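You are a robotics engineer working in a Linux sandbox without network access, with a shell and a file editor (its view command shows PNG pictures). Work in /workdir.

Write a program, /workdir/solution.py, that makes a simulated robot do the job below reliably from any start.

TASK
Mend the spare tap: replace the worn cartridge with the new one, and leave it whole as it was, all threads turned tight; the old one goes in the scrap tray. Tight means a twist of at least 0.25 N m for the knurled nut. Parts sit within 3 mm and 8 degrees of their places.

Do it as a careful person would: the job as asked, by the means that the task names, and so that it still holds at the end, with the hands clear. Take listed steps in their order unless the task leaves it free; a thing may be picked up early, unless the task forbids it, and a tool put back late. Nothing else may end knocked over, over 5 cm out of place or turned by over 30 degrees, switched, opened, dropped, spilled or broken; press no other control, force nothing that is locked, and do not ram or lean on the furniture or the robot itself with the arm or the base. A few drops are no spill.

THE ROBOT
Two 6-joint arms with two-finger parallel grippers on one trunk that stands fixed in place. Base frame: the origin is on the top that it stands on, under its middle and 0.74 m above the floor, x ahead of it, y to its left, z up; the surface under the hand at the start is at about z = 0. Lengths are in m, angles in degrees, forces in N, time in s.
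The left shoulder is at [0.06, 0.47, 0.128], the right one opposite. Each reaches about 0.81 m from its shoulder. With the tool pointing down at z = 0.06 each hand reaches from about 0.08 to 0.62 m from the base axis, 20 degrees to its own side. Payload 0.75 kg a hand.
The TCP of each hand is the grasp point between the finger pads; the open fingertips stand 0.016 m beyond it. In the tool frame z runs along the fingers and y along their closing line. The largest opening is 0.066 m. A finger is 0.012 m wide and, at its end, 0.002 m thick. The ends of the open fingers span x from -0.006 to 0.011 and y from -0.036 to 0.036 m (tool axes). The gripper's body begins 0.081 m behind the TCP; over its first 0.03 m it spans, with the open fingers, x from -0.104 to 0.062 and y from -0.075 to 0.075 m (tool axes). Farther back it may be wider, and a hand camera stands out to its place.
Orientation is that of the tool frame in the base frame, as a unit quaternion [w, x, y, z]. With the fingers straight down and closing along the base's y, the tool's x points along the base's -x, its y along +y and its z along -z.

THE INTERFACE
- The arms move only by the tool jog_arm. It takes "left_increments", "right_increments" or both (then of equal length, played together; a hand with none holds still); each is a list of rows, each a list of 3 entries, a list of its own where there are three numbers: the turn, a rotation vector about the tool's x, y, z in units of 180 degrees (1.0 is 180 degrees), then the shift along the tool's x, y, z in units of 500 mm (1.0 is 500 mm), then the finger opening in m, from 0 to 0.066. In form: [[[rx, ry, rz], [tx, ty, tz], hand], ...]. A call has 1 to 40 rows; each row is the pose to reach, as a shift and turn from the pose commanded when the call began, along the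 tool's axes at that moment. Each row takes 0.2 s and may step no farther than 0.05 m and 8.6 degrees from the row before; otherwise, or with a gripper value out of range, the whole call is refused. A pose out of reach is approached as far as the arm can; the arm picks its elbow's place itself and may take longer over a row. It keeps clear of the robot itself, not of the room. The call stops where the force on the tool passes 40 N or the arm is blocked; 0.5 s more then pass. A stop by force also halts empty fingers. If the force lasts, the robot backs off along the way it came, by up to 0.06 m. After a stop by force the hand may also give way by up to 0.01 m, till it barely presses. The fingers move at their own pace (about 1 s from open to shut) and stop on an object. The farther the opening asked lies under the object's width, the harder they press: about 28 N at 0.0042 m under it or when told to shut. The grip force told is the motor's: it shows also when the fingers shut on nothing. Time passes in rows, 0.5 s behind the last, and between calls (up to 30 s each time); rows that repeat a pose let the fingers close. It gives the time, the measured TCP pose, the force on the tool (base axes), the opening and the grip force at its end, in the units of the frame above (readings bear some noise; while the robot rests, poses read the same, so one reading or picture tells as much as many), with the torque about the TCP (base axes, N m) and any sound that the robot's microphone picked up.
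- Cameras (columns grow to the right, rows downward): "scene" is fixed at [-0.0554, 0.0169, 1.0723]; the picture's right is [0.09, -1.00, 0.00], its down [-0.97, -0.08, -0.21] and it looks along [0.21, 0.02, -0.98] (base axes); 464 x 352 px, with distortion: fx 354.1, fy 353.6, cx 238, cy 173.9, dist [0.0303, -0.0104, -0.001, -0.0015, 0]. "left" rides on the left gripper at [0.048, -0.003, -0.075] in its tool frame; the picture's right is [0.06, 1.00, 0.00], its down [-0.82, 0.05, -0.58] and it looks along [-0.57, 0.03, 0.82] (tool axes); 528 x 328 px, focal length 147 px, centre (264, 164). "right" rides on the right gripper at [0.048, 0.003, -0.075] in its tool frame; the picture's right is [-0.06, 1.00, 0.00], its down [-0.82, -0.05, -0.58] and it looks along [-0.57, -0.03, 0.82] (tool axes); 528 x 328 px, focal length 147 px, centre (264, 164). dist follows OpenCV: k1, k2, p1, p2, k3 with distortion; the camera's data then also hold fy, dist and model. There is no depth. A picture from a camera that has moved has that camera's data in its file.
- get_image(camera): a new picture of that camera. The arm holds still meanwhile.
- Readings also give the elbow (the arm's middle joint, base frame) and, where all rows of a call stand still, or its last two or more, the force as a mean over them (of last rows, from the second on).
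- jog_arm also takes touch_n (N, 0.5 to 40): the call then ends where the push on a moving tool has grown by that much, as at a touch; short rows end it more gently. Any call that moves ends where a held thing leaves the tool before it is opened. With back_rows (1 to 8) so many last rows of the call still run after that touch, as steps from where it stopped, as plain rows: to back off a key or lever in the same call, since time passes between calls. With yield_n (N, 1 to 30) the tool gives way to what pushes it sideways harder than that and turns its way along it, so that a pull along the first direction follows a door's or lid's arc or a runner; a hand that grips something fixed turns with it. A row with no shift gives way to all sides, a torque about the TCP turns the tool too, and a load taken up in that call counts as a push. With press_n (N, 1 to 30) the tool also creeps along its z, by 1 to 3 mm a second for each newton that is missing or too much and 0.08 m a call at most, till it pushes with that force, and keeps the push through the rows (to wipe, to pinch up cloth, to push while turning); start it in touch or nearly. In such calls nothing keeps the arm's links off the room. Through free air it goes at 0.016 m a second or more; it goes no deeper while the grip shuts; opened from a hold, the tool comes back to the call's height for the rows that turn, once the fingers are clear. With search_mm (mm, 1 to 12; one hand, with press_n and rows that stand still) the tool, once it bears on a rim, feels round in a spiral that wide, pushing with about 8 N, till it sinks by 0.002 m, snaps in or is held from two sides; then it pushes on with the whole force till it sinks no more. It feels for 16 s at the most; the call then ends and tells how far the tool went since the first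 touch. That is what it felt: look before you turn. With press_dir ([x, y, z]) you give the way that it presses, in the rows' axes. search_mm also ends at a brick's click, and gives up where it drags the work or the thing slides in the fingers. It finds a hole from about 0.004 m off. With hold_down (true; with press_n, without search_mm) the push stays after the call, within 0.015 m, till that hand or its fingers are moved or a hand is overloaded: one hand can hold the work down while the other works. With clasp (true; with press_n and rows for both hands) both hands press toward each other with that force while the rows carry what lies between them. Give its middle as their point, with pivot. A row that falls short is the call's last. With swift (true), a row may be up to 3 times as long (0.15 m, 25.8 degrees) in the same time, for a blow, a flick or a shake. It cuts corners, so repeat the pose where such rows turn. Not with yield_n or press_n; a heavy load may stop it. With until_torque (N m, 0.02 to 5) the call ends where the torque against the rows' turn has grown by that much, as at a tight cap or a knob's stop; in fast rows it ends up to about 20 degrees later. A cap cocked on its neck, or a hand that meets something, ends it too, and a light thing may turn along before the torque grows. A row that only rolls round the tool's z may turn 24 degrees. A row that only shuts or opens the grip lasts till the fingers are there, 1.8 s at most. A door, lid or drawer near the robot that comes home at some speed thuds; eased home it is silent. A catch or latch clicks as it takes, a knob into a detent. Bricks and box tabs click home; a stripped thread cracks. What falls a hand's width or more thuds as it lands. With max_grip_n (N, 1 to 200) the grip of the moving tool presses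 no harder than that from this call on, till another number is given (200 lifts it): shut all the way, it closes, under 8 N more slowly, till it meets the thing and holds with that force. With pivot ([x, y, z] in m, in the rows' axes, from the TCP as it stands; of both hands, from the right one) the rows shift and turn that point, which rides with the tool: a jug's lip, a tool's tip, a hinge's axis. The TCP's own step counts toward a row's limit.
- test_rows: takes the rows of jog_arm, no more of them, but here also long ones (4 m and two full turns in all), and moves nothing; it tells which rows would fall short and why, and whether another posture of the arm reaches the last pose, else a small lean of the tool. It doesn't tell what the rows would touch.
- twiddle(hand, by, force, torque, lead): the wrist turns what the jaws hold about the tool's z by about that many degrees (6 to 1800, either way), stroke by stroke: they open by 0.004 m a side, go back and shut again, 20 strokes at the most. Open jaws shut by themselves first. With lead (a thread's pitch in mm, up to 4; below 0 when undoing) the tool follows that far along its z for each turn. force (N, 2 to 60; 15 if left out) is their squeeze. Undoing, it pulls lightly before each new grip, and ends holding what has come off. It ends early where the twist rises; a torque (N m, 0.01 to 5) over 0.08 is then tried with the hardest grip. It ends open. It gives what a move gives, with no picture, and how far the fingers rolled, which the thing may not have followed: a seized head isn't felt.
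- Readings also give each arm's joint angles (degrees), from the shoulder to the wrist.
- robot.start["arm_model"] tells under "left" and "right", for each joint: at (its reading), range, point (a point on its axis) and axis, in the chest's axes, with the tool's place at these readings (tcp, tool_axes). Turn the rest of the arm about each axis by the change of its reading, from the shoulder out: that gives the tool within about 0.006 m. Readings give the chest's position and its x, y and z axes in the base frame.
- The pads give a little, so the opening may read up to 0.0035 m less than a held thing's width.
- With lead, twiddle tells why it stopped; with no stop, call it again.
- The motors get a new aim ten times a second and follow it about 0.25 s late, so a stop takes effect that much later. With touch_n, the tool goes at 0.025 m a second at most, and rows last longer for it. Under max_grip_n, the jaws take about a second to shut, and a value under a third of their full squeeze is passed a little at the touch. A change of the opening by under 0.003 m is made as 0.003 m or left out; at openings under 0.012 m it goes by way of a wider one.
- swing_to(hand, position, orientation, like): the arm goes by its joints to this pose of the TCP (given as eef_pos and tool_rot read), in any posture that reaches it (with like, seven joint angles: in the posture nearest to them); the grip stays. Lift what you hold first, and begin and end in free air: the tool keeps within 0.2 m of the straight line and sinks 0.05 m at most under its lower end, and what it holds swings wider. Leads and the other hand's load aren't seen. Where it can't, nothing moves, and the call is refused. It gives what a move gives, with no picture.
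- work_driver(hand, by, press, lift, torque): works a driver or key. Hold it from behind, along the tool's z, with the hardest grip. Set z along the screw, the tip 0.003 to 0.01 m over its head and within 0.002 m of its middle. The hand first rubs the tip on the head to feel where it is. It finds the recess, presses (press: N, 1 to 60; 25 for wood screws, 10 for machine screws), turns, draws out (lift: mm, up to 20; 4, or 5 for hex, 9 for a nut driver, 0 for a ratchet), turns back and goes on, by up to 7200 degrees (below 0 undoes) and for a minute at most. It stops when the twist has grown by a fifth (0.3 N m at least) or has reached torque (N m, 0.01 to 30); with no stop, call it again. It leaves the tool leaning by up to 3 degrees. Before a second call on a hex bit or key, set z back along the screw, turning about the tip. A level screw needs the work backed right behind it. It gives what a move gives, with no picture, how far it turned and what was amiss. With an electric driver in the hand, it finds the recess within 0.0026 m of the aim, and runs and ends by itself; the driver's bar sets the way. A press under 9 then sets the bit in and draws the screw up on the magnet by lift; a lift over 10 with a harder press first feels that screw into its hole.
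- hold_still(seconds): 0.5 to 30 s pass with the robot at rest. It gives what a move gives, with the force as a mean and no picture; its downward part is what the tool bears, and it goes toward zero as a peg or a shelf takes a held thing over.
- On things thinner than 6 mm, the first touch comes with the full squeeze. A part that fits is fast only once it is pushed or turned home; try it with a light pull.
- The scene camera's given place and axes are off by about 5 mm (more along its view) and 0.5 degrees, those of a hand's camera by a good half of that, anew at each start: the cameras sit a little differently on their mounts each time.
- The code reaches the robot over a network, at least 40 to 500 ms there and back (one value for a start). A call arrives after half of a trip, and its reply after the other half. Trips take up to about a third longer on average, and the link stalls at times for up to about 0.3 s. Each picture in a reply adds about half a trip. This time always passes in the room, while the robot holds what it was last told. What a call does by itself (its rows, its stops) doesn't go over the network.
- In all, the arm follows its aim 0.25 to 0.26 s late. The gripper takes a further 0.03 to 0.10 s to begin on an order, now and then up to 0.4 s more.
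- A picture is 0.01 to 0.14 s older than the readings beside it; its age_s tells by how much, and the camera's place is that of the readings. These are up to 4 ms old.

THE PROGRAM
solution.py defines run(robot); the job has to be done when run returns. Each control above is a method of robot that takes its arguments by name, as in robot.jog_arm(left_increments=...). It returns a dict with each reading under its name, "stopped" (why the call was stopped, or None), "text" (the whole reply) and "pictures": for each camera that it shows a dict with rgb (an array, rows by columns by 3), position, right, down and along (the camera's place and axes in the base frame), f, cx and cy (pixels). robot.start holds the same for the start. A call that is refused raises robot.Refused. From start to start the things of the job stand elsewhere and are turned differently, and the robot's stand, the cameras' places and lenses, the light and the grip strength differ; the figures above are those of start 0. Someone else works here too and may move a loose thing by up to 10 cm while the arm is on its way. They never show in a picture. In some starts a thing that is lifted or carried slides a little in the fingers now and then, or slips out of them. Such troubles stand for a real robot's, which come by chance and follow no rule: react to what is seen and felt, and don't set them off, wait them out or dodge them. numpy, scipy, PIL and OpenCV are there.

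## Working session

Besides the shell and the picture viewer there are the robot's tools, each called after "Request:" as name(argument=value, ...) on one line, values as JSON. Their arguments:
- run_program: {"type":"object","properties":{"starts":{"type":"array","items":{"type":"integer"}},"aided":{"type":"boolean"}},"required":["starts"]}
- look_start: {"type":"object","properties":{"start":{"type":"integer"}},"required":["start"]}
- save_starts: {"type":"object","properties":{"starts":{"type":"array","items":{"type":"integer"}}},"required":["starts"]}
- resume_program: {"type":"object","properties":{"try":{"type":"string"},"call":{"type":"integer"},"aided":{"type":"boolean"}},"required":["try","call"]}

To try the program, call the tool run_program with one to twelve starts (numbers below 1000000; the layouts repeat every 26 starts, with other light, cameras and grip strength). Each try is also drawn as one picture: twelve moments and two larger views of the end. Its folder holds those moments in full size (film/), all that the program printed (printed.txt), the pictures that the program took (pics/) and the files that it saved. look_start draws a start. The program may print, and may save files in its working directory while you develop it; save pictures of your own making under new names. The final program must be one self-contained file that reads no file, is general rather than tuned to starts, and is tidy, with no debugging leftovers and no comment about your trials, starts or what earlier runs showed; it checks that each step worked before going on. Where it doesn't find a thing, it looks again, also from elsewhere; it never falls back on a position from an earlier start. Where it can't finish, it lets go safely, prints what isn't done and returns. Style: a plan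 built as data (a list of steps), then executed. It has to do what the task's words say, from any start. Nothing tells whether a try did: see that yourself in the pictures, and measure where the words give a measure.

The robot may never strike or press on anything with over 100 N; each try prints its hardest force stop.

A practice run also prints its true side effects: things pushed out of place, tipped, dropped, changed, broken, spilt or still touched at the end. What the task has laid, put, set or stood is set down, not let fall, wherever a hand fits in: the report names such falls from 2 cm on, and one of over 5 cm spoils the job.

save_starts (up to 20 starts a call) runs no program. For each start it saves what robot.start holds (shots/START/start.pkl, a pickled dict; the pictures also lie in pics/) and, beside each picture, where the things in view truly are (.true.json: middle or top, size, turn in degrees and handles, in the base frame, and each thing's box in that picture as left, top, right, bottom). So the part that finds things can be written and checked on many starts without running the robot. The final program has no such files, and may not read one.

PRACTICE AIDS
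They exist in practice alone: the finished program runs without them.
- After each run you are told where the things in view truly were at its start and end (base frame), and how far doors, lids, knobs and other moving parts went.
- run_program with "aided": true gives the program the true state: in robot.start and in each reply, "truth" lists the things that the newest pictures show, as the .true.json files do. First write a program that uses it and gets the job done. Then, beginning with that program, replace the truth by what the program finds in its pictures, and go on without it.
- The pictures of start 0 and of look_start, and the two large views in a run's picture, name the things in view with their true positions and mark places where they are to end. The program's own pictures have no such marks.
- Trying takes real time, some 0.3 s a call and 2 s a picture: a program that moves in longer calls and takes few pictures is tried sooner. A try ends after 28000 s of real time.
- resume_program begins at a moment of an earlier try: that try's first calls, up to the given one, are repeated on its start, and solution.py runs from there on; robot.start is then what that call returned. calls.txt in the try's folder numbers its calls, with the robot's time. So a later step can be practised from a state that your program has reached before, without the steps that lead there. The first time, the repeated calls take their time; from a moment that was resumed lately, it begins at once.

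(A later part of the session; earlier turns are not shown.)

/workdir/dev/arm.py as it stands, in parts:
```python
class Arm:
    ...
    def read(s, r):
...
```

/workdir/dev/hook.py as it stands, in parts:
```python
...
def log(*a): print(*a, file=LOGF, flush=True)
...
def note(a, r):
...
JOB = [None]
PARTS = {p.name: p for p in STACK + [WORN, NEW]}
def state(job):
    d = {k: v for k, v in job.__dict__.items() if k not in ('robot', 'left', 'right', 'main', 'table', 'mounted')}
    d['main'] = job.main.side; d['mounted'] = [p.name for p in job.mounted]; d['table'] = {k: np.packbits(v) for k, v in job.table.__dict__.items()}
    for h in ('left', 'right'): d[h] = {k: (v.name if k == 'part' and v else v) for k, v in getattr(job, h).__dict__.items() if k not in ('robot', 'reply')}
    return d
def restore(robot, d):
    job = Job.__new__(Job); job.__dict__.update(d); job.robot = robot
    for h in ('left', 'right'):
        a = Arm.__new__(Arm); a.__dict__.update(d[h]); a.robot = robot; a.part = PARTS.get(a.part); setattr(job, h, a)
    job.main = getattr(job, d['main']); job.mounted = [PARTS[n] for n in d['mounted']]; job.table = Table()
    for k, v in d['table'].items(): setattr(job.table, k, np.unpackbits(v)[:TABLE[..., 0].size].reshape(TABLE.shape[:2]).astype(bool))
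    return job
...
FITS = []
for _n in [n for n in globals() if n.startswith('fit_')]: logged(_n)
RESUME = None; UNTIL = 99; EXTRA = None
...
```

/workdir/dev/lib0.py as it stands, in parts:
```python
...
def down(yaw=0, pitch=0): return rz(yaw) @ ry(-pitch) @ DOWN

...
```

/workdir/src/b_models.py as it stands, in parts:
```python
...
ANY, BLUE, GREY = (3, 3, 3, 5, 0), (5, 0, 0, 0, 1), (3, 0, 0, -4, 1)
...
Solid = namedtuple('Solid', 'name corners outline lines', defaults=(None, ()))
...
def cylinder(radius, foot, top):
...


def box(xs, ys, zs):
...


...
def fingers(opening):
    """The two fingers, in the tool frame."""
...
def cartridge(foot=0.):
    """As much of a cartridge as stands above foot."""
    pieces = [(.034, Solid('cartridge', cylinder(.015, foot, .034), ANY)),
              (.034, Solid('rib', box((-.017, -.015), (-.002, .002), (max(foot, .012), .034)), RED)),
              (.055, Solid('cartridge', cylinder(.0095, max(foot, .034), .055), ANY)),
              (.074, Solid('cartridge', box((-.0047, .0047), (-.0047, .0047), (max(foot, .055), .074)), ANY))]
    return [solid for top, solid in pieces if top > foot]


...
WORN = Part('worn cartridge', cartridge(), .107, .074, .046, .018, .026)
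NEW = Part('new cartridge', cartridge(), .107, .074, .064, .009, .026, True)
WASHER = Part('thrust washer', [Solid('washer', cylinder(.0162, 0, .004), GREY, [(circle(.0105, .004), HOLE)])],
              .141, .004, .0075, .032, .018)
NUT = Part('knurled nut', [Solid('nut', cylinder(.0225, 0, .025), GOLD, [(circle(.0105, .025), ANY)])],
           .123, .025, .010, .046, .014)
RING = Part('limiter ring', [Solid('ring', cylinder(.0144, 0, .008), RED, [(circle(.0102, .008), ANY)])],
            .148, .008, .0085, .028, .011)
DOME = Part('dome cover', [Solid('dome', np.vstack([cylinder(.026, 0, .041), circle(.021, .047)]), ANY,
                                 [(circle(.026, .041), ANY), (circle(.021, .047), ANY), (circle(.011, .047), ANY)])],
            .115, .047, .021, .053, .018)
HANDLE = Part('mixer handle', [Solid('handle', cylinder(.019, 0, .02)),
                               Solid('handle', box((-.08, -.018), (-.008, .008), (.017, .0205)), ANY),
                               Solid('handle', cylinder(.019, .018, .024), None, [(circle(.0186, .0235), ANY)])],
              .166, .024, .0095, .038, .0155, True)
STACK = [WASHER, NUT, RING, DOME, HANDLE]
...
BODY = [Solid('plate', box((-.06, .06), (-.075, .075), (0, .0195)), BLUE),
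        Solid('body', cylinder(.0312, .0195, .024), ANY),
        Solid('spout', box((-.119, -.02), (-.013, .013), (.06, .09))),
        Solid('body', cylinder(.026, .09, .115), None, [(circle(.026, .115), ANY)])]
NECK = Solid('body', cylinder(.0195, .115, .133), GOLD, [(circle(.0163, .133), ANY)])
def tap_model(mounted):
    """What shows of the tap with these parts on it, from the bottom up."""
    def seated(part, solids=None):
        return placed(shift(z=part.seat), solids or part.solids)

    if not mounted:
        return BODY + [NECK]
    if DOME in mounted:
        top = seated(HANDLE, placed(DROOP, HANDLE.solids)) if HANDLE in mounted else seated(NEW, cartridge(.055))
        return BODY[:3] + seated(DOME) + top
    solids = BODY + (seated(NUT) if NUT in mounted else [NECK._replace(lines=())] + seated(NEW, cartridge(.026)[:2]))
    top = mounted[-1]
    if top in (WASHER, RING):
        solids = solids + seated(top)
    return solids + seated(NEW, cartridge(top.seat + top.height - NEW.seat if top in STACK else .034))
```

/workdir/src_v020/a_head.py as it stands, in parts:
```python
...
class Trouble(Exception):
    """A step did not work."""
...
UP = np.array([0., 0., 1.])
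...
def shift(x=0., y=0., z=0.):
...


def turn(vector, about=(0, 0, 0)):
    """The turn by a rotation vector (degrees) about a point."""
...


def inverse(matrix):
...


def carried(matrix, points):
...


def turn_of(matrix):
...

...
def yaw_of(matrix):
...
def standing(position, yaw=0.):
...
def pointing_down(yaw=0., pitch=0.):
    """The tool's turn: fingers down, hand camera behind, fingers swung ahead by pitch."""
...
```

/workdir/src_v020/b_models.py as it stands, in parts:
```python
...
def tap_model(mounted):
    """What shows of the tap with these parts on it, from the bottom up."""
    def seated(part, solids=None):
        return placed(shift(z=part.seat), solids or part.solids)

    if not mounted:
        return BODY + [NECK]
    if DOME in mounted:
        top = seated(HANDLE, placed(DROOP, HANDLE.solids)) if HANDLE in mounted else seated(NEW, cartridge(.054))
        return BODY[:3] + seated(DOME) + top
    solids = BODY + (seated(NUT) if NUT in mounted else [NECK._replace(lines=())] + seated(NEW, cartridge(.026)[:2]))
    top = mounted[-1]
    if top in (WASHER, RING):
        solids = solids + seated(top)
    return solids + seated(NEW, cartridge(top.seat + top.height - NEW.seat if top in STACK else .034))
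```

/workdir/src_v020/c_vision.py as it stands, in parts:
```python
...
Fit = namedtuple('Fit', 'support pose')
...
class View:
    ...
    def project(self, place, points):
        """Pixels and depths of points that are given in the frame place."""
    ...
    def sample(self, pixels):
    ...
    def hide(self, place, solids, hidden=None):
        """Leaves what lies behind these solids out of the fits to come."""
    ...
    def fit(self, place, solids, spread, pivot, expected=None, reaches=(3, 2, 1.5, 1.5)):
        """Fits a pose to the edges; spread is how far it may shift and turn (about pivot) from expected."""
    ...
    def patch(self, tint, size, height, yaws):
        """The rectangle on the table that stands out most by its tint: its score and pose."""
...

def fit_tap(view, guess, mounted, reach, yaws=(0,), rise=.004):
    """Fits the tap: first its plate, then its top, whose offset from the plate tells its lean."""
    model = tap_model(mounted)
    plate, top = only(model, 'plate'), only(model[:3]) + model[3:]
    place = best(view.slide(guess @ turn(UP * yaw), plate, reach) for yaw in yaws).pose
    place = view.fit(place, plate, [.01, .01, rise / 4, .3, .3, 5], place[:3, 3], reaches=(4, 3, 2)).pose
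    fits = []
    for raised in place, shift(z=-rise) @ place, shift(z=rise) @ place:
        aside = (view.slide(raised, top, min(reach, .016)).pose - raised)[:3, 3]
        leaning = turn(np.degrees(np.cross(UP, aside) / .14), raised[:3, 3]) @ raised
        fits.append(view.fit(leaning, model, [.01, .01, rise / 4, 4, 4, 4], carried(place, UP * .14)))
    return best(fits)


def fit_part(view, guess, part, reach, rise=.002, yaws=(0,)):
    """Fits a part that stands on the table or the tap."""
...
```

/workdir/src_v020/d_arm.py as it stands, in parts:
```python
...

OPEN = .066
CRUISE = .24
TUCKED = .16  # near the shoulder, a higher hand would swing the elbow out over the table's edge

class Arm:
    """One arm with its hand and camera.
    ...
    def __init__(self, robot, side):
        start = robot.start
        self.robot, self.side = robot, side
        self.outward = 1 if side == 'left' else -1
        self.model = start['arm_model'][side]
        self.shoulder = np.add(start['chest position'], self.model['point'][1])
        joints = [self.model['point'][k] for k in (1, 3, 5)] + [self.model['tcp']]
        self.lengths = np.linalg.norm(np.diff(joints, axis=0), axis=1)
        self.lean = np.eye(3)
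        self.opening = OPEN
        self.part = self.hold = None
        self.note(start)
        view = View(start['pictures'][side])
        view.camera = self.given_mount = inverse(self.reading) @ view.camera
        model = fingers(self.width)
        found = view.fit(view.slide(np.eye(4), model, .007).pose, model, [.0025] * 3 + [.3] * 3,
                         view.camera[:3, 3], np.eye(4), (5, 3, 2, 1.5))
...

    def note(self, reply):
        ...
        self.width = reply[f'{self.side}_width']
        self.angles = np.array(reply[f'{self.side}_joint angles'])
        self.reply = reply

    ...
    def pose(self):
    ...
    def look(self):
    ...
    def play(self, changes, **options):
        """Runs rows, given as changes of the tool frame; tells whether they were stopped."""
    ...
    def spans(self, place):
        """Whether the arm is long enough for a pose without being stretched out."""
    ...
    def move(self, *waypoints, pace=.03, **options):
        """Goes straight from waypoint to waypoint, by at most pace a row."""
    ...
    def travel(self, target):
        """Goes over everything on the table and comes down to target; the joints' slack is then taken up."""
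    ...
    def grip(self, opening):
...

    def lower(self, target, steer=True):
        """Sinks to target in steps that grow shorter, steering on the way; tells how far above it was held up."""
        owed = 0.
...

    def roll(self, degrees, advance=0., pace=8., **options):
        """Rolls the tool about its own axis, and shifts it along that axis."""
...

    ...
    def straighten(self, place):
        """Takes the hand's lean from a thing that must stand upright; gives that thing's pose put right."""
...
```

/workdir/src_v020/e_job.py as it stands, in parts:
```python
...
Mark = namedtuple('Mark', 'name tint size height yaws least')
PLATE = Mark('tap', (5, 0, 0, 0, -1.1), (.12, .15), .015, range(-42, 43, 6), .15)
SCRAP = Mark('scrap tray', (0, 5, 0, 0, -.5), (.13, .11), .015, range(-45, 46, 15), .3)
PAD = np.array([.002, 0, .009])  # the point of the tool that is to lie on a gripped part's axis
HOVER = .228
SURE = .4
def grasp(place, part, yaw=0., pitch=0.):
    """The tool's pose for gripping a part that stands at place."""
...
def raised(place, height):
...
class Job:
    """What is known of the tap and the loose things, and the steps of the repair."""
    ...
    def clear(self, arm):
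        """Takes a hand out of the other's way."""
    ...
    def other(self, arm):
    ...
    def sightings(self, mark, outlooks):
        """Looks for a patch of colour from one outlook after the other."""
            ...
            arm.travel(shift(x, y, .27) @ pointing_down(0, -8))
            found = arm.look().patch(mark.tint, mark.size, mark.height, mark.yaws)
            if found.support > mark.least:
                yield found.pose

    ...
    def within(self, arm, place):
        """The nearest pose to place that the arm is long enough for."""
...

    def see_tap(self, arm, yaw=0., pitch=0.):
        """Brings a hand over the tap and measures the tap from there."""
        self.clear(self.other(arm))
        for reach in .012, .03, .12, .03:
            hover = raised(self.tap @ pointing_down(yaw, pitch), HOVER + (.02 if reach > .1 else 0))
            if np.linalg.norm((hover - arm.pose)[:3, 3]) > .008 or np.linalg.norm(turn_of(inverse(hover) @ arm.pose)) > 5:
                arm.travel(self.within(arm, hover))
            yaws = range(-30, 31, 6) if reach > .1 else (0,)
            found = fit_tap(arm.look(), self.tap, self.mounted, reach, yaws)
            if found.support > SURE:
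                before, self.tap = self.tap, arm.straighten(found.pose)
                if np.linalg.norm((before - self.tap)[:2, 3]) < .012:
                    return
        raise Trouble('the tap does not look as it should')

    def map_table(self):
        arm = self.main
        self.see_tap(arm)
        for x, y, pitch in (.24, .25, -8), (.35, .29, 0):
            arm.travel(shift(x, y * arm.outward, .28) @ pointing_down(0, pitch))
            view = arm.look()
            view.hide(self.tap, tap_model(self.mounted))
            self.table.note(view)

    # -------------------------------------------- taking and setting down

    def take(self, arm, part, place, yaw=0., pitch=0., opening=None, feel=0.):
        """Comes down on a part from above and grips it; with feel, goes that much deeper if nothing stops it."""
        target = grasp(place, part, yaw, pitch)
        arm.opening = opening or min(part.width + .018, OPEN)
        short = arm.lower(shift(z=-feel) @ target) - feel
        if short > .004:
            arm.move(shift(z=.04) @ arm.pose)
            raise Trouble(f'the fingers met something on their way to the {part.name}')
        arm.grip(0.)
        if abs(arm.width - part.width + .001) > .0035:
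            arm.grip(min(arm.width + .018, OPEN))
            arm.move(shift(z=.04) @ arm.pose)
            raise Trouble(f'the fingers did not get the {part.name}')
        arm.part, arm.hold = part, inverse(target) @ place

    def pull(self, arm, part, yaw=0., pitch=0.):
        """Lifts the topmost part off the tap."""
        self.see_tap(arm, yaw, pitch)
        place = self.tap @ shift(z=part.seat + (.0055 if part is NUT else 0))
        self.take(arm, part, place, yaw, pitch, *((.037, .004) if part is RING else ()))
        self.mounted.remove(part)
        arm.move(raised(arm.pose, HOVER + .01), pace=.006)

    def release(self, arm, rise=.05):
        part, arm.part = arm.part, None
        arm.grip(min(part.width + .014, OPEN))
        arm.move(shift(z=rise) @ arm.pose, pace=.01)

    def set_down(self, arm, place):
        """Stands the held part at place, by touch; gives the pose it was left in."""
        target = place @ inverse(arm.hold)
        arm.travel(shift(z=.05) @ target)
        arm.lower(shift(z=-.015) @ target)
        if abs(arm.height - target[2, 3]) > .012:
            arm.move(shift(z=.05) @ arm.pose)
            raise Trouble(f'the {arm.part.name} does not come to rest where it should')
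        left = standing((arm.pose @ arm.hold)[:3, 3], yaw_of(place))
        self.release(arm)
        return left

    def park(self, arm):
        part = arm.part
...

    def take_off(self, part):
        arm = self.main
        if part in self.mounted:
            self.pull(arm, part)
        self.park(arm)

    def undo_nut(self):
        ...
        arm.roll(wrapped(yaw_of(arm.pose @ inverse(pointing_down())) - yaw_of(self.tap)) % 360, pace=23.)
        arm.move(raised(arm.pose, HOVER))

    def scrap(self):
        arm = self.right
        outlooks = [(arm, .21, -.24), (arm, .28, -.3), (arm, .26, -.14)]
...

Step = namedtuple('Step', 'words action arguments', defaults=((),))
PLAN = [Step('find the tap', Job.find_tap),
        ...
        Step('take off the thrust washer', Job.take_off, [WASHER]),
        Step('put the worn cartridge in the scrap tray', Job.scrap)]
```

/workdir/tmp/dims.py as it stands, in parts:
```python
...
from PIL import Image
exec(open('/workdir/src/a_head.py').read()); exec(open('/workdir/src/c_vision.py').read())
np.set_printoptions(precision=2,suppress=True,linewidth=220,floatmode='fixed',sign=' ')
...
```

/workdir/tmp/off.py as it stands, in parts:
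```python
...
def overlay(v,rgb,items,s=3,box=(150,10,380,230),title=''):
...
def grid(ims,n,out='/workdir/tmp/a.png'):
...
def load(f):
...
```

```bash
cd /workdir && python3 - <<'E'
p='/workdir/src/b_models.py'; t=open(p).read()
t=t.replace("(.055, Solid('cartridge', cylinder(.0095, max(foot, .034), .055), ANY))","(.054, Solid('cartridge', cylinder(.0095, max(foot, .034), .054), ANY))").replace("(max(foot, .055), .074)","(max(foot, .054), .074)")
t=t.replace(".141, .004, .0075, .032, .018)",".141, .004, .0035, .032, .02)")
t=t.replace(".123, .025, .010, .046, .014)",".123, .025, .010, .046, .022)\nLOOSE_NUT = NUT._replace(seat=.1285, entry=.0165)")
t=t.replace(".148, .008, .0085, .028, .011)",".148, .008, .007, .028, .013)")
t=t.replace(".115, .047, .021, .053, .018)",".115, .047, .021, .053, .033)")
t=t.replace("""    solids = BODY + (seated(NUT) if NUT in mounted else [NECK._replace(lines=())] + seated(NEW, cartridge(.026)[:2]))
""","""    solids = BODY + (seated(mounted[2]) if mounted[2:] else [NECK._replace(lines=())] + seated(NEW, cartridge(.026)[:2]))
""").replace("if top in STACK else .034","if mounted[1:] else .034").replace("cartridge(.055)","cartridge(.054)")
open(p,'w').write(t)

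p='/workdir/src/c_vision.py'; t=open(p).read()
t=t.replace("""def fit_tap(view, guess, mounted, reach, yaws=(0,), rise=.004):""","""def fit_tap(view, guess, mounted, reach, yaws=(0,), rise=.004, lean=4.):""").replace("[.01, .01, rise / 4, 4, 4, 4]","[.01, .01, rise / 4, lean, lean, 4]")
t+='''

def fit_held(view, guess, part):
    """Fits a part that is in the fingers."""
    return view.fit(guess, part.solids, [.002, .002, .001, 1.5, 1.5, 3 if part is HANDLE else .01],
                    carried(guess, UP * part.grip), reaches=(5, 3, 2, 1.5))


def rib_of(view, place):
    """How red the rib of a cartridge at place shows, and the cartridge's pose by it."""
    rib = np.array([[-.0165, y, z] for y in (-.001, .001) for z in np.arange(.016, .033, .002)])
    towards = place[:3, 3] - view.camera[:3, 3]
    facing = math.degrees(math.atan2(towards[1], towards[0]))
    poses = [standing(place[:3, 3], facing + yaw) for yaw in range(-70, 71)]
    red = view.sample(np.array([view.project(option, rib)[0] for option in poses]))[..., 1].mean(1)
    red = red - np.median(red)
    weights = np.clip(red - red.max() / 2, 0, None)
    return Fit(red.max(), poses[round(np.average(np.arange(len(poses)), weights=weights + 1e-9))])
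'''
t=t.replace("\n\n\n\ndef fit_tap","\n\ndef fit_tap")
open(p,'w').write(t)

p='/workdir/src/d_arm.py'; t=open(p).read()
a=t.index("    def lower(self"); b=t.index("    def roll(self")
t=t[:a]+'''    def lower(self, target, feel=0.):
        """Sinks to target, or by up to feel beyond it; tells whether something held the tool up.

        The last stretch is steered from the wrist, whose joints have the least slack.
        """
        while (left := self.height - target[2, 3] + feel) > .001:
            now = self.pose
            miss, roll = (target - now)[:3, 3] * [.7, .7, 0], turn_of(target @ inverse(now)) * .7
            if left > .02 + feel:
                aim = shift(*miss - UP * min((left - feel) / 3, .012)) @ turn(roll, now[:3, 3]) @ now
            else:
                swing = np.degrees(np.cross(now[:3, 2], miss) / self.lengths[2])
                aim = (shift(z=-np.clip(left / 2, .0015, .003)) @ turn(swing, carried(now, -UP * self.lengths[2]))
                       @ turn(UP * roll[2], now[:3, 3]) @ now)
            if self.move(aim) or self.force[2] > TOUCH:
                return True
        return False

    def ease(self):
        """Takes the push off the tool."""
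        for _ in range(8):
            if self.force[2] > TOUCH:
                self.move(shift(z=np.clip(self.force[2] / 6000, .0015, .004)) @ self.pose)

    def press(self, force, **options):
        """Pushes straight down."""
        self.play([np.eye(4)] * 3, press_n=force, press_dir=(-self.pose[2, :3]).tolist(), **options)

'''+t[b:]
t=t.replace("        self.angles = np.array","        self.force = np.array(reply[f'{self.side}_force'])\n        self.angles = np.array")
t=t.replace("OPEN = .066\n","OPEN = .066\nTOUCH = 5.5  # N: more than the joints' friction shows\n")
t=t.replace("        self.part = self.hold = None\n","        self.part = self.hold = self.level = None\n")
open(p,'w').write(t)

p='/workdir/src/e_job.py'; t=open(p).read()
a=t.index("    def see_tap(self"); b=t.index("    def map_table(self")
t=t[:a]+'''    def see_tap(self, arm, yaw=0., pitch=0.):
        """Brings a hand over the tap and measures the tap from there."""
        self.clear(self.other(arm))
        back = turn(UP * yaw) @ shift(-.004 * max(pitch - 15, 0)) @ turn(-UP * yaw)
        for reach in .012, .03, .12, .03:
            hover = raised(self.tap @ back @ pointing_down(yaw, pitch), HOVER + (.02 if reach > .1 else 0))
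            if np.linalg.norm((hover - arm.pose)[:3, 3]) > .008 or np.linalg.norm(turn_of(inverse(hover) @ arm.pose)) > 5:
                arm.travel(self.within(arm, hover))
            yaws = range(-30, 31, 6) if reach > .1 else (0,)
            guess, rise = (self.tap, .004) if arm.level is None else (raised(self.tap, arm.level), .0002)
            found = fit_tap(arm.look(), guess, self.mounted, reach, yaws, rise)
            if found.support > SURE:
                before, self.tap = self.tap, arm.straighten(found.pose)
                if np.linalg.norm((before - self.tap)[:2, 3]) < .012:
                    return
        raise Trouble('the tap does not look as it should')

'''+t[b:]
a=t.index("    def take(self"); b=t.index("    def park(self")
t=t[:a]+'''    def take(self, arm, part, place, yaw=0., pitch=0., opening=None, feel=0.):
        """Comes down on a part from above and grips it; with feel, the fingertips first find what it stands on."""
        target = grasp(place, part, yaw, pitch)
        arm.opening = opening or min(part.width + .018, OPEN)
        if arm.lower(target, feel):
            if arm.height > target[2, 3] + .005 + feel / 2:
                arm.move(shift(z=.04) @ arm.pose)
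                raise Trouble(f'the fingers met something on their way to the {part.name}')
            place = shift(z=arm.height - target[2, 3]) @ place
            arm.ease()
        arm.grip(0.)
        if abs(arm.width - part.width + .001) > .0035:
            arm.grip(min(arm.width + .018, OPEN))
            arm.move(shift(z=.04) @ arm.pose)
            raise Trouble(f'the fingers did not get the {part.name}')
        arm.part, arm.hold = part, inverse(arm.pose) @ place
        arm.hold[1, 3] -= carried(arm.hold, UP * part.grip)[1]
        return place

    def pull(self, arm, part, yaw=0., pitch=0.):
        """Lifts the topmost part off the tap."""
        self.see_tap(arm, yaw, pitch)
        seat = self.mounted[-1].seat
        place = self.take(arm, part, self.tap @ shift(z=seat), yaw, pitch, *((.037, .005) if part is RING else ()))
        if part is RING:
            arm.level = place[2, 3] - seat
        self.mounted.pop()
        arm.move(raised(arm.pose, HOVER + .01), pace=.006)

    def release(self, arm, rise=.05):
        arm.ease()
        part, arm.part = arm.part, None
        arm.grip(min(part.width + .014, OPEN))
        arm.move(shift(z=rise) @ arm.pose, pace=.01)

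    def set_down(self, arm, place):
        """Stands the held part at place, by touch; gives the pose it was left in."""
        target = place @ inverse(arm.hold)
        arm.travel(shift(z=.05) @ target)
        if not arm.lower(target, .015) or arm.height > target[2, 3] + .012:
            arm.move(shift(z=.05) @ arm.pose)
            raise Trouble(f'the {arm.part.name} does not come to rest where it should')
        left = standing((arm.pose @ arm.hold)[:3, 3], yaw_of(place))
        self.release(arm)
        return left

'''+t[b:]
t=t.replace("""        arm.move(raised(arm.pose, HOVER))

    def scrap""","""        arm.move(raised(arm.pose, HOVER))
        self.mounted[-1] = LOOSE_NUT

    def scrap""").replace("        if part in self.mounted:\n            self.pull","        if part.name == self.mounted[-1].name:\n            self.pull")
a=t.index("Step = namedtuple")
t=t[:a].rstrip('\n')+'''

    # -------------------------------------------- rebuilding

    def fetch_new(self, arm, pitch):
        outlooks = [(arm, .22, .2), (arm, .2, .12), (arm, .24, .3)]
        for guess in self.sightings(FRESH, outlooks):
            arm.travel(shift(guess[0, 3], guess[1, 3], .125) @ pointing_down(-30))
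            view = arm.look()
            found = fit_part(view, shift(z=.004) @ guess, NEW, .025)
            rib = rib_of(view, found.pose)
            if found.support > SURE and rib.support > .08:
                arm.travel(shift(z=.04) @ grasp(rib.pose, NEW, -90, pitch))
                found = fit_part(arm.look(), rib.pose, NEW, .012)
                self.take(arm, NEW, standing(found.pose[:3, 3], yaw_of(rib.pose)), -90, pitch, .03)
                arm.move(shift(z=.05) @ arm.pose, pace=.01)
                return
        raise Trouble('the new cartridge is not to be seen')

    def fetch(self, arm, part):
        place = self.parked[part.name]
        arm.opening = min(part.width + .018, OPEN)
        arm.travel(shift(z=part.height + .02) @ grasp(place, part))
        found = fit_part(arm.look(), place, part, .012)
        if found.support < SURE:
            raise Trouble(f'the {part.name} is not where it was put')
        place = standing(found.pose[:3, 3], yaw_of(found.pose))
        self.take(arm, part, place, feel=.006 if part.grip < .0075 else 0.)
        arm.move(shift(z=.05) @ arm.pose, pace=.01)

    def seat(self, arm, part, force=10.):
        """Brings the held part over the tap and feels it down to its seat."""
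        seat = shift(z=part.seat)
        arm.travel(raised(self.tap @ seat @ inverse(arm.hold), HOVER))
        view = arm.look()
        held = fit_held(view, arm.pose @ arm.hold, part)
        if held.support > SURE:
            arm.hold = inverse(arm.pose) @ held.pose
        view.hide(held.pose, part.solids)
        fit_tap(view, self.tap, self.mounted, .006, rise=.0002, lean=.5)
        target = self.tap @ seat @ inverse(arm.hold)
        arm.lower(shift(z=part.entry + .002) @ target)
        arm.press(force, search_mm=4)
        arm.look()
        return arm.height - target[2, 3]

    def fit_cartridge(self):
        arm = self.left
        pitch = next(pitch for pitch in range(0, 60, 5) if arm.spans(raised(self.tap @ pointing_down(-90, pitch), CRUISE + .01)))
        if not arm.part:
            self.see_tap(arm, -90, pitch)
            self.fetch_new(arm, pitch)
        if self.seat(arm, NEW) > .005:
            raise Trouble('the new cartridge does not go in')
        self.release(arm, .03)
        self.mounted.append(NEW)

    def put_on(self, part):
        arm = self.main
        if not arm.part:
            self.see_tap(arm)
            self.fetch(arm, part)
        if self.seat(arm, part) > .004:
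            raise Trouble(f'the {part.name} does not go on')
        self.mounted.append(part)
        if part is not LOOSE_NUT:
            self.release(arm, .06)


'''+t[a:].replace("Job.scrap)]","""Job.scrap),
        Step('fit the new cartridge', Job.fit_cartridge),
        Step('put on the thrust washer', Job.put_on, [WASHER]),
        Step('put on the knurled nut', Job.put_on, [LOOSE_NUT])]""")
t=t.replace("PAD = np","FRESH = Mark('new cartridge', (5, 0, 0, 0, -1.5), (.03, .03), .02, [0], .15)\nPAD = np")
t=t.replace("""            found = arm.look().patch(mark.tint, mark.size, mark.height, mark.yaws)
""","""            view = arm.look()
            if mark is not PLATE:
                view.hide(self.tap, [Solid('plate', box((-.08, .08), (-.095, .095), (0, .02)))] + BODY[1:])
            found = view.patch(mark.tint, mark.size, mark.height, mark.yaws)
""")
open(p,'w').write(t)
p='/workdir/dev/hook.py'; t=open(p).read()
t=t.replace("PARTS = {p.name: p for p in STACK + [WORN, NEW]}","PARTS = {p.name: p for p in STACK + [WORN, NEW]}; PARTS['loose'] = LOOSE_NUT\ndef pname(p): return 'loose' if p is LOOSE_NUT else p.name").replace("[p.name for p in job.mounted]","[pname(p) for p in job.mounted]").replace("(v.name if k == 'part' and v else v)","(pname(v) if k == 'part' and v else v)")
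t=t.replace("a = Arm.__new__(Arm); a.__dict__","a = Arm.__new__(Arm); a.level = None; a.__dict__").replace("if n.startswith('fit_')]","if n.startswith(('fit_', 'rib_'))]")
open(p,'w').write(t)
E
cat > tmp/x1.py <<'E'
_r=restore
def restore(robot,d):
    j=_r(robot,d); j.left.level=.0009; return j
E
./build.sh runs/020_start49/s09.pkl 99 tmp/x1.py; python3 --version
```

```text
Python 3.13.15call 269
```

Request:
resume_program(try="020_start49", call=269, aided=true)

```text
start 49: the program ran to its end; ended at 473 s after 73 calls; force stops 1, the hardest at 40 N; side effects: none; picture: runs/022_start49/film.png
truly, at the start (base frame, m): spare tap middle [0.227, 0.028, 0.067], turned -84.0 degrees; new cartridge middle [0.126, 0.178, 0.041], turned -88.0 degrees; mixer handle middle [0.226, 0.028, 0.177], turned -84.0 degrees; dome cover middle [0.257, 0.031, 0.139], turned -84.0 degrees; scrap tray top [0.144, -0.208, 0.004], turned -99.0 degrees; leaflet middle [0.453, -0.01, 0.133], turned -90.0 degrees; scrap tray middle [0.144, -0.208, 0.013], turned -99.0 degrees; parts tray middle [0.17, 0.24, 0.006], turned -88.0 degrees
truly, at the end (base frame, m): spare tap middle [0.227, 0.028, 0.067], turned -84.0 degrees; new cartridge middle [0.249, 0.045, 0.16], turned -96.0 degrees; thrust washer middle [0.248, 0.051, 0.171], turned -94.0 degrees; limiter ring middle [0.422, 0.301, 0.004], turned -91.0 degrees; mixer handle middle [0.333, 0.3, 0.012], turned -90.0 degrees; knurled nut middle [0.371, 0.414, 0.013], turned -45.0 degrees; dome cover middle [0.313, 0.176, 0.024], turned -91.0 degrees; worn cartridge middle [0.149, -0.185, 0.041], turned -77.0 degrees; scrap tray top [0.144, -0.207, 0.004], turned -99.0 degrees; parts tray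 middle [0.17, 0.24, 0.006], turned -88.0 degrees; napkin middle [0.372, -0.533, 0.027], its own corners [[0.411, -0.531, 0.006], [0.45, -0.594, 0.025], [0.287, -0.662, 0.007], [0.294, -0.414, 0.044]], 36% lying open; linen basket middle [0.37, -0.555, 0.033], turned -90.0 degrees; scrap tray middle [0.144, -0.207, 0.013], turned -99.0 degrees; leaflet middle [0.453, -0.01, 0.133], turned -90.0 degrees
step 10 #330: the thrust washer has left the fingers
step 10 #336: the thrust washer is not where it was put
step 10 #342: the thrust washer is not where it was put
GAVE UP
```

```bash
cd /workdir && cat runs/022_start49/log.txt | sed -e 's/; ring.*tray \[[^]]*\] y[-0-9.]* t0//' | cut -c1-420
```

```text
== step 9 at call 269: fit the new cartridge
  #270 365s l [258.2  27.2 234.7] yaw -84.0 lean [-0.4  0.4] F [-2.9, 4.7, -3.3] Tz 0.0 w 46.5 g 0.1  
  #271 366s l [257.7  26.0 223.8] yaw -84.6 lean [-0.7 -0.2] F [1.8, -4.7, 2.6] Tz 0.02 w 46.5 g 0.0  
  #272 look tap [227, 28, 67] y-84.0 t0; new [126, 178, 41] y-88.0 t0; handle [333, 300, 12] y-90.0 t0; cover [313, 176, 24] y-91.0 t0; worn [149, -185, 41] y-77.0 t0; tray [144, -207, 13] y-99.0 t0
     fit_tap 0.86 [254.0  29.0   0.7] yaw 7.2 lean [-0.0 -0.5] top [255.4  28.9 150.7] armlean [0.9 0.7]
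  #273 370s l [220.9 200.7 283.6] yaw -0.3 lean [ 0.5 -7.7] F [1.6, -2.5, 1.4] Tz 0.0 w 46.5 g 0.0  
  #274 370s l [219.0 201.7 270.5] yaw 0.2 lean [-0.3 -8.4] F [2.5, -2.7, 1.6] Tz -0.01 w 46.5 g 0.1  
  #275 look tap [227, 28, 67] y-84.0 t0; new [126, 178, 41] y-88.0 t0
  #276 373s l [127.0 174.7 163.8] yaw -29.5 lean [0.4 0.4] F [0.6, -1.1, 1.9] Tz 0.02 w 46.5 g 0.0  
  #277 374s l [125.8 172.6 128.3] yaw -30.0 lean [0.3 0.4] F [0.9, -0.9, 1.0] Tz 0.0 w 46.5 g 0.0  
  #278 look tap [227, 28, 67] y-84.0 t0; new [126, 178, 41] y-88.0 t0; handle [333, 300, 12] y-90.0 t0; nut [304, 369, 13] y-46.0 t0; cover [313, 176, 24] y-91.0 t0; worn [149, -185, 41] y-77.0 t0; tray [144, -207, 13] y-99.0 t0
     fit_part 0.86 [125.7 176.4   5.7] yaw 2.3 lean [0.1 0.2]
     rib_of 0.21 [125.7 176.4   5.7] yaw 5.0 lean [0.0 0.0]
  #279 376s l [124.0 175.5 126.5] yaw -85.4 lean [-0.4 -0.0] F [-0.6, 2.5, -0.2] Tz 0.0 w 46.5 g 0.1  
  #280 377s l [126.6 174.1 121.5] yaw -84.8 lean [0.5 0.0] F [0.7, 0.4, 1.1] Tz -0.01 w 46.5 g 0.1  
  #281 look tap [227, 28, 67] y-84.0 t0; new [126, 178, 41] y-88.0 t0; handle [333, 300, 12] y-90.0 t0; cover [313, 176, 24] y-91.0 t0; worn [149, -185, 41] y-77.0 t0; tray [144, -207, 13] y-99.0 t0
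     fit_part 0.84 [125.4 175.6   3.8] yaw 3.6 lean [-0.2 -0.2]
  #282 379s l [126.5 174.1 109.7] yaw -85.0 lean [ 0.0 -0.0] F [0.8, -0.8, 1.8] Tz -0.03 w 30.4 g 0.0  
  #283 380s l [126.0 173.5  99.2] yaw -85.0 lean [ 0.0 -0.0] F [-0.1, 0.2, 1.6] Tz -0.02 w 30.4 g 0.0  
  #284 380s l [126.1 173.1  91.2] yaw -85.1 lean [ 0.0 -0.0] F [1.5, -0.3, 2.7] Tz 0.01 w 30.4 g 0.1  
  #285 381s l [125.8 173.9  88.2] yaw -85.1 lean [ 0.0 -0.0] F [0.9, 0.4, 2.1] Tz -0.01 w 30.4 g 0.0  
  #286 382s l [126.0 173.0  85.2] yaw -85.1 lean [ 0.0 -0.0] F [-0.2, -1.3, 1.6] Tz 0.0 w 30.4 g 0.0  
  #287 383s l [125.7 173.8  82.1] yaw -85.1 lean [ 0.0 -0.0] F [0.6, -0.5, 2.3] Tz 0.02 w 30.4 g 0.1  
  #288 384s l [124.9 174.2  79.1] yaw -85.2 lean [-0.0 -0.1] F [0.0, 0.2, 2.0] Tz 0.01 w 30.4 g 0.1  
  #289 385s l [125.0 173.9  77.4] yaw -85.1 lean [ 0.2 -0.0] F [-0.5, -0.3, 2.1] Tz 0.0 w 30.4 g 0.0  
  #290 386s l [125.3 174.1  76.5] yaw -84.5 lean [-0.0  0.1] F [-0.1, 0.9, 3.4] Tz 0.07 w 7.8 g 32.7  
  #291 388s l [124.7 175.3 117.7] yaw -84.5 lean [-1.2 -0.1] F [0.5, -0.3, -2.8] Tz 0.01 w 7.8 g 32.0  
  #292 391s l [255.0  31.6 247.7] yaw -82.5 lean [ 0.5 -0.1] F [-2.2, 4.7, -4.1] Tz 0.02 w 7.8 g 32.2  
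  #293 392s l [257.2  25.1 233.1] yaw -82.5 lean [ 0.4 -0.1] F [0.4, -0.1, 1.3] Tz 0.01 w 7.8 g 31.9  
  #294 look tap [227, 28, 67] y-84.0 t0; new [257, 29, 197] y-83.0 t0; handle [333, 300, 12] y-90.0 t0; cover [313, 176, 24] y-91.0 t0; tray [144, -207, 13] y-99.0 t0
     fit_held 0.90 [256.7  26.1 160.3] yaw 7.0 lean [ 0.3 -0.6]
     fit_tap 0.82 [255.9  29.3   0.7] yaw 7.2 lean [-0.2 -0.0] top [256.0  28.7 150.7] armlean [0.9 0.2]
  #295 393s l [256.3  24.4 217.0] yaw -82.6 lean [-0.6  0.1] F [1.6, -3.9, 1.3] Tz 0.0 w 7.8 g 31.8  
  #296 394s l [256.6  25.7 214.6] yaw -82.1 lean [-1.0  0.2] F [-0.5, 0.8, -1.8] Tz -0.03 w 7.8 g 31.8  
  #297 394s l [256.5  26.2 210.7] yaw -82.1 lean [-1.5 -0.0] F [0.8, -5.1, 0.7] Tz -0.01 w 7.8 g 31.9  
  #298 395s l [256.3  26.6 206.3] yaw -82.5 lean [-1.7 -0.0] F [2.1, -3.4, 0.2] Tz 0.02 w 7.8 g 32.5  
  #299 414s l [256.1  27.4 178.6] yaw -82.9 lean [0.1 0.6] F [-1.9, 0.0, 10.6] Tz 0.01 w 7.8 g 32.2 {'press_n': 10.0, 'press_dir': [-0.028890199122148453, -0.003496174893331696, 0.9995764768919876], 'search_mm': 4} ['the left tool went since the first touch: [0.0004, 0.0015, -0.0013]']
  #300 look tap [227, 28, 67] y-84.0 t0; new [256, 31, 144] y-83.0 t0; handle [333, 300, 12] y-90.0 t0; cover [313, 176, 24] y-91.0 t0; tray [144, -207, 13] y-99.0 t0
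  #301 416s l [256.1  27.5 178.6] yaw -82.9 lean [0.1 0.6] F [-1.2, -1.6, 9.1] Tz 0.01 w 7.8 g 32.4  
  #302 416s l [256.2  27.5 178.7] yaw -82.9 lean [-0.1  0.6] F [-3.2, 1.8, 5.2] Tz -0.02 w 7.8 g 32.1  
  #303 419s l [256.1  27.5 178.8] yaw -82.9 lean [0.0 0.5] F [-1.5, 2.8, -1.6] Tz -0.01 w 22.9 g 0.1  
  #304 420s l [259.8  30.7 202.0] yaw -82.5 lean [-1.0  0.3] F [-1.8, 5.4, -1.6] Tz 0.01 w 22.9 g 0.1  
== step 10 at call 304: put on the thrust washer
  #305 423s l [257.9  28.4 240.0] yaw 6.9 lean [-0.0 -0.0] F [-2.7, 5.4, -3.6] Tz 0.0 w 22.9 g 0.0  
  #306 424s l [257.5  27.2 219.7] yaw 7.5 lean [-0.9 -0.6] F [2.6, -6.9, 2.0] Tz 0.0 w 22.9 g 0.0  
  #307 look tap [227, 28, 67] y-84.0 t0; new [256, 31, 144] y-83.0 t0; handle [333, 300, 12] y-90.0 t0; nut [304, 369, 13] y-46.0 t0; cover [313, 176, 24] y-91.0 t0; tray [144, -207, 13] y-99.0 t0
     fit_tap 0.86 [255.6  30.1   0.9] yaw 7.2 lean [-0.2 -0.2] top [256.2  29.6 150.9] armlean [0.9 0.2]
  #308 428s l [376.2 373.7 239.6] yaw 0.6 lean [ 1.1 -0.5] F [4.6, -1.2, 0.8] Tz 0.01 w 49.9 g 0.0  
  #309 430s l [379.7 373.7  46.8] yaw -0.1 lean [0.3 0.9] F [0.2, 0.5, 1.6] Tz -0.01 w 49.9 g 0.0  
  #310 look tap [227, 28, 67] y-84.0 t0; new [256, 31, 144] y-83.0 t0; washer [376, 372, 2] y-92.0 t0; handle [333, 300, 12] y-90.0 t0; nut [304, 369, 13] y-46.0 t0; cover [313, 176, 24] y-91.0 t0; tray [144, -207, 13] y-99.0 t0
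     fit_part 0.67 [376.1 371.9   3.4] yaw -0.0 lean [ 0.0 -0.4]
  #311 431s l [378.4 373.5  36.7] yaw -0.1 lean [0.2 0.6] F [0.3, 0.4, 1.8] Tz 0.01 w 49.9 g 0.1  
  #312 432s l [378.4 372.0  29.6] yaw -0.2 lean [0.1 0.1] F [-0.3, 1.5, 2.1] Tz -0.05 w 49.9 g 0.1  
  #313 433s l [377.9 372.2  26.6] yaw -0.2 lean [0.1 0.1] F [0.5, 0.3, 2.1] Tz -0.03 w 49.9 g 0.2  
  #314 434s l [378.4 371.6  23.5] yaw -0.2 lean [0.1 0.1] F [0.5, 0.9, 2.3] Tz 0.0 w 49.9 g 0.1  
  #315 434s l [378.0 371.2  20.5] yaw -0.0 lean [0.3 0.1] F [0.9, -0.2, 2.0] Tz -0.04 w 49.9 g 0.0  
  #316 435s l [377.9 372.0  16.9] yaw 0.5 lean [-0.2 -0.0] F [0.7, -0.4, 1.8] Tz 0.0 w 49.9 g 0.1  
  #317 436s l [377.8 371.7  16.1] yaw 0.3 lean [-0.2 -0.1] F [-2.9, 0.5, 10.0] Tz 0.07 w 49.9 g 0.5  
  #318 437s l [377.8 371.7  16.1] yaw 0.3 lean [-0.2 -0.1] F [-5.3, 1.6, 9.6] Tz 0.05 w 49.9 g 0.7  
  #319 438s l [377.7 371.8  16.2] yaw 0.0 lean [-0.2 -0.2] F [-2.0, 0.3, 2.7] Tz 0.02 w 49.9 g 0.3  
  #320 439s l [377.8 372.0  16.2] yaw 0.1 lean [-0.3 -0.1] F [-0.3, 0.0, 1.8] Tz 0.03 w 31.5 g 31.9  
  #321 441s l [375.0 372.6  57.6] yaw 0.0 lean [-0.5 -1.3] F [-0.3, -0.4, -3.1] Tz -0.02 w 31.5 g 32.1  
  #322 446s l [255.7  31.9 243.2] yaw 7.1 lean [-0.6  0.9] F [-1.9, 5.5, -2.8] Tz -0.04 w 31.5 g 32.7  
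  #323 447s l [258.7  28.6 232.7] yaw 7.5 lean [-0.2  0.5] F [0.6, -0.3, 1.3] Tz 0.01 w 31.5 g 32.1  
  #324 look tap [227, 28, 67] y-84.0 t0; new [256, 31, 144] y-83.0 t0; washer [258, 30, 218] y-84.0 t1; handle [333, 300, 12] y-90.0 t0; nut [304, 369, 13] y-46.0 t0; cover [313, 176, 24] y-91.0 t0; tray [144, -207, 13] y-99.0 t0
     fit_held 0.77 [256.9  28.6 218.8] yaw 7.4 lean [0.1 0.2]
     fit_tap 0.82 [256.5  29.1   1.1] yaw 7.2 lean [0.1 0.1] top [256.2  29.2 151.1] armlean [0.7 0.0]
  #325 448s l [258.3  27.7 215.3] yaw 7.5 lean [-0.7 -0.1] F [0.9, -2.9, 2.1] Tz -0.01 w 31.5 g 32.0  
  #326 449s l [258.4  27.4 196.9] yaw 7.5 lean [-1.2 -0.3] F [2.7, -5.2, 2.0] Tz -0.01 w 31.5 g 32.1  
  #327 450s l [258.6  28.2 191.9] yaw 7.6 lean [-1.5 -0.4] F [2.7, -7.2, 1.5] Tz -0.03 w 31.5 g 32.2  
  #328 451s l [258.2  29.1 188.6] yaw 7.2 lean [-1.7 -0.4] F [3.6, -6.7, 2.1] Tz -0.02 w 31.5 g 32.2  
  #329 452s l [258.0  29.5 185.9] yaw 7.2 lean [-1.7 -0.4] F [2.9, -6.9, 1.4] Tz 0.02 w 31.5 g 31.5  
  #330 452s l [257.9  29.8 183.3] yaw 7.2 lean [-1.7 -0.4] F [2.6, -7.1, 1.1] Tz 0.0 w 22.1 g 0.0  
!! TROUBLE the thrust washer has left the fingers
  #331 454s l [257.4  30.7 244.1] yaw 7.2 lean [0.4 0.1] F [0.1, -1.5, 0.2] Tz 0.01 w 7.8 g 32.3  
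  #332 454s l [258.2  28.9 231.9] yaw 7.2 lean [ 0.4 -0.1] F [1.9, -2.8, 1.0] Tz 0.04 w 7.8 g 32.6  
  #333 look tap [227, 28, 67] y-84.0 t0; new [256, 30, 192] y-83.0 t1; washer [258, 31, 204] y-76.0 t27; handle [333, 300, 12] y-90.0 t0; nut [304, 369, 13] y-46.0 t0; cover [313, 176, 24] y-91.0 t0; tray [144, -207, 13] y-99.0 t0
     fit_tap 0.68 [256.6  29.4   1.1] yaw 7.1 lean [0.5 0.8] top [254.6  30.7 151.1] armlean [0.7 0.0]
  #334 458s l [376.4 373.2 237.0] yaw 0.4 lean [ 0.5 -0.8] F [3.6, -1.6, 2.7] Tz -0.03 w 49.4 g 0.2  
  #335 460s l [378.4 370.9  44.6] yaw -0.1 lean [0.7 0.9] F [0.5, 0.5, 1.9] Tz 0.0 w 49.4 g 0.0  
  #336 look tap [227, 28, 67] y-84.0 t0; new [249, 45, 160] y-96.0 t30; handle [333, 300, 12] y-90.0 t0; nut [360, 407, 13] y-45.0 t0; cover [313, 176, 24] y-91.0 t0; tray [144, -207, 13] y-99.0 t0
     fit_part 0.10 [381.4 372.6   3.1] yaw -0.0 lean [0.0 0.0]
!! TROUBLE the thrust washer is not where it was put
  #337 466s l [251.8  32.1 233.6] yaw 6.8 lean [-0.7  0.1] F [-2.1, 4.0, -2.7] Tz -0.02 w 49.4 g 0.0  
  #338 466s l [253.9  30.6 230.7] yaw 7.1 lean [-0.5  0.2] F [0.2, -1.1, 2.3] Tz -0.03 w 49.4 g 0.0  
  #339 look tap [227, 28, 67] y-84.0 t0; new [249, 45, 160] y-96.0 t30; washer [248, 51, 171] y-94.0 t40; handle [333, 300, 12] y-90.0 t0; nut [371, 414, 13] y-45.0 t0; cover [313, 176, 24] y-91.0 t0; tray [144, -207, 13] y-99.0 t0
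     fit_tap 0.64 [253.8  31.4   1.1] yaw 7.1 lean [-1.0 -0.4] top [254.7  28.7 151.1] armlean [1.2 0.8]
  #340 470s l [379.2 373.8 232.7] yaw 0.3 lean [ 0.7 -0.9] F [3.3, -0.9, 1.0] Tz 0.01 w 49.4 g 0.0  
  #341 472s l [379.7 372.8  46.7] yaw -0.1 lean [0.3 0.6] F [0.7, 0.6, 1.6] Tz 0.01 w 49.4 g 0.0  
  #342 look tap [227, 28, 67] y-84.0 t0; new [249, 45, 160] y-96.0 t30; handle [333, 300, 12] y-90.0 t0; nut [371, 414, 13] y-45.0 t0; cover [313, 176, 24] y-91.0 t0; tray [144, -207, 13] y-99.0 t0
     fit_part 0.12 [381.4 377.0   3.1] yaw 0.0 lean [-0.0  0.0]
!! TROUBLE the thrust washer is not where it was put
```

```bash
cd /workdir && python3 - <<'E'
import pickle
try:
    C,_=pickle.load(open('runs/022_start49/calls.pkl','rb'))
except Exception as e: print(e)
E
ls runs/022_start49 runs/022_start49/film; grep -n "" runs/022_start49/calls.txt | tail -20 | cut -c1-300; cat > tmp/n4.py <<'E'
exec(open('/workdir/tmp/off.py').read())
ims=[]
for n in (294,300,307,310,324,333):
    v=load(f'/workdir/runs/022_start49/v{n}.pkl'); ims.append(overlay(v,v.rgb,[],s=3,box=(190,60,340,240),title=str(n)))
grid(ims,3)
E
OMP_NUM_THREADS=1 python3 tmp/n4.py
```

```text
[Errno 2] No such file or directory: 'runs/022_start49/calls.pkl'
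runs/022_start49:
calls.txt
film
film.png
fits.pkl
log.txt
pics
printed.txt
s09.pkl
s10.pkl
solution.py
v272.pkl
v275.pkl
v278.pkl
v281.pkl
v294.pkl
v300.pkl
v307.pkl
v310.pkl
v324.pkl
v333.pkl
v336.pkl
v339.pkl
v342.pkl

runs/022_start49/film:
00_0s.png
01_27s.png
02_50s.png
03_70s.png
04_92s.png
05_118s.png
06_151s.png
07_205s.png
08_262s.png
09_308s.png
10_385s.png
11_473s.png
323:323 446.8 s jog_arm
324:324 446.9 s get_image
325:325 448.1 s jog_arm
326:326 449.0 s jog_arm
327:327 449.9 s jog_arm
328:328 450.7 s jog_arm
329:329 451.6 s jog_arm
330:330 452.4 s jog_arm
331:331 453.6 s jog_arm
332:332 454.4 s jog_arm
333:333 454.6 s get_image
334:334 458.4 s jog_arm
335:335 460.5 s jog_arm
336:336 460.6 s get_image
337:337 465.6 s jog_arm
338:338 466.5 s jog_arm
339:339 466.6 s get_image
340:340 470.5 s jog_arm
341:341 472.5 s jog_arm
342:342 472.7 s get_image
```

View /workdir/tmp/a.png

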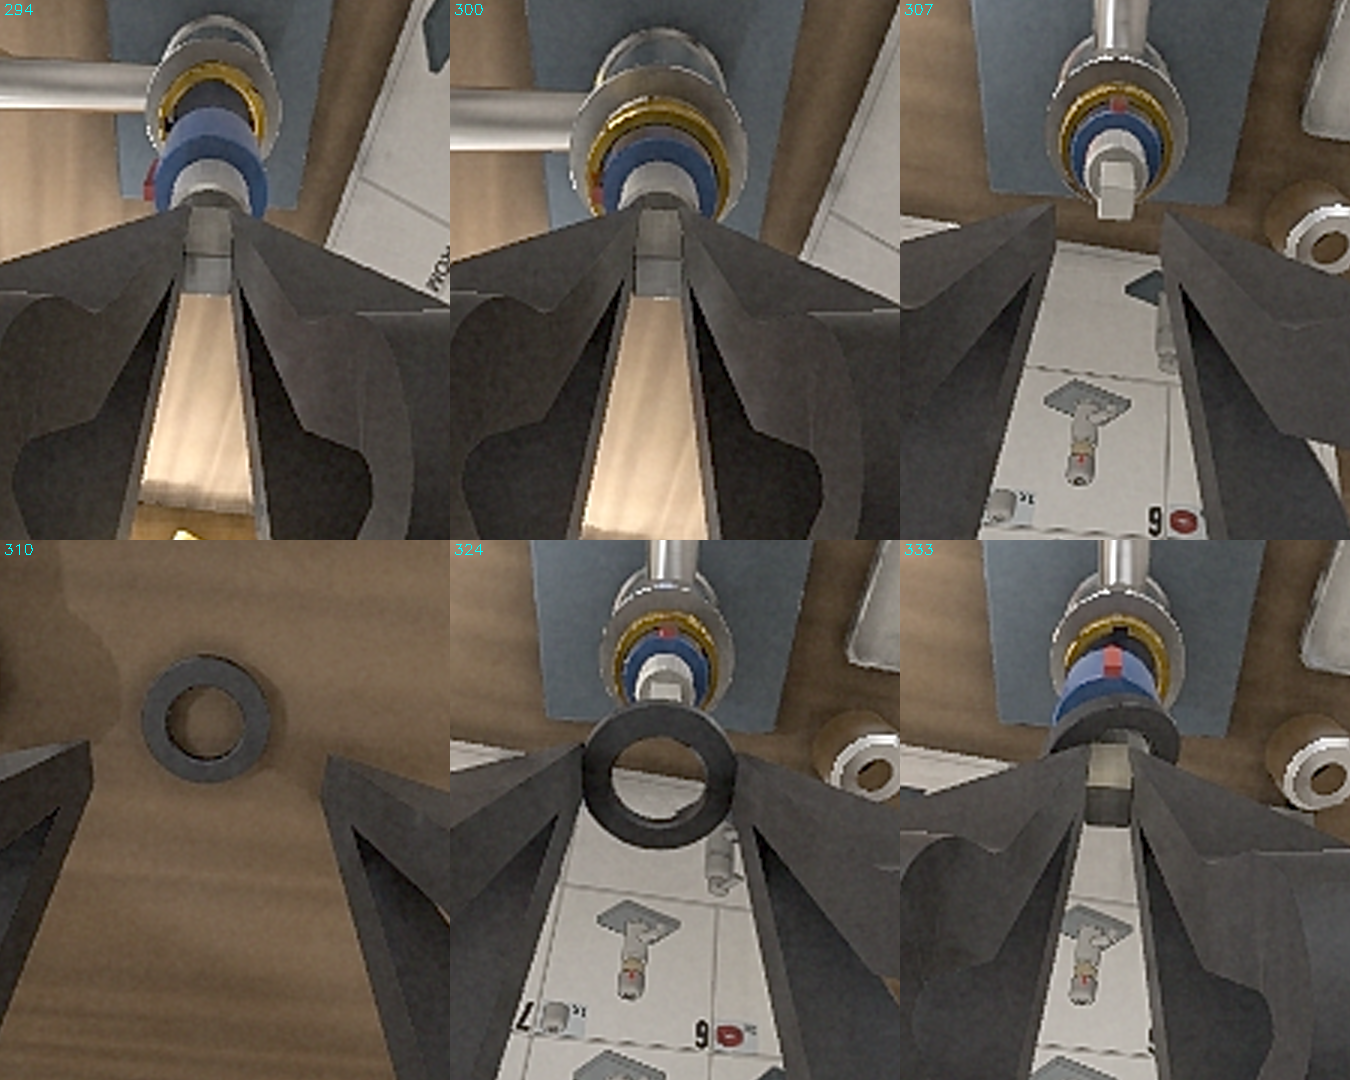

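```bash
cd /workdir && cat > build.sh <<'E'
#!/bin/bash
# build.sh [state file] [until] [extra file] [first step for a v file]
cd /workdir
cat src/*.py dev/hook.py > solution.py
if [ -n "$1" ] && [ "$1" != - ]; then python3 -c "
import sys,zlib,base64,pickle
d=pickle.load(open('$1','rb'))
if isinstance(d,dict): d=(int('$1'.split('/v')[-1][:-4]),${4:-99},d['state'])
print('RESUME = %r' % base64.b64encode(zlib.compress(pickle.dumps(d))).decode()); print('call', d[0], file=sys.stderr)" >> solution.py; fi
[ -n "$2" ] && echo "UNTIL = $2" >> solution.py
[ -n "$3" ] && [ "$3" != - ] && cat $3 >> solution.py
python3 -m py_compile solution.py
E
cat > tmp/x2.py <<'E'
def EXTRA(job):
    a=job.left
    for k in range(10):
        a.note(job.robot.hold_still(seconds=3))
        v=a.look(); h=fit_held(v,a.pose@a.hold,WASHER); log('   hold',(inverse(a.pose)@h.pose)[:3,3]*1000)
E
./build.sh runs/022_start49/v324.pkl 99 tmp/x2.py
```

```text
call 324
```

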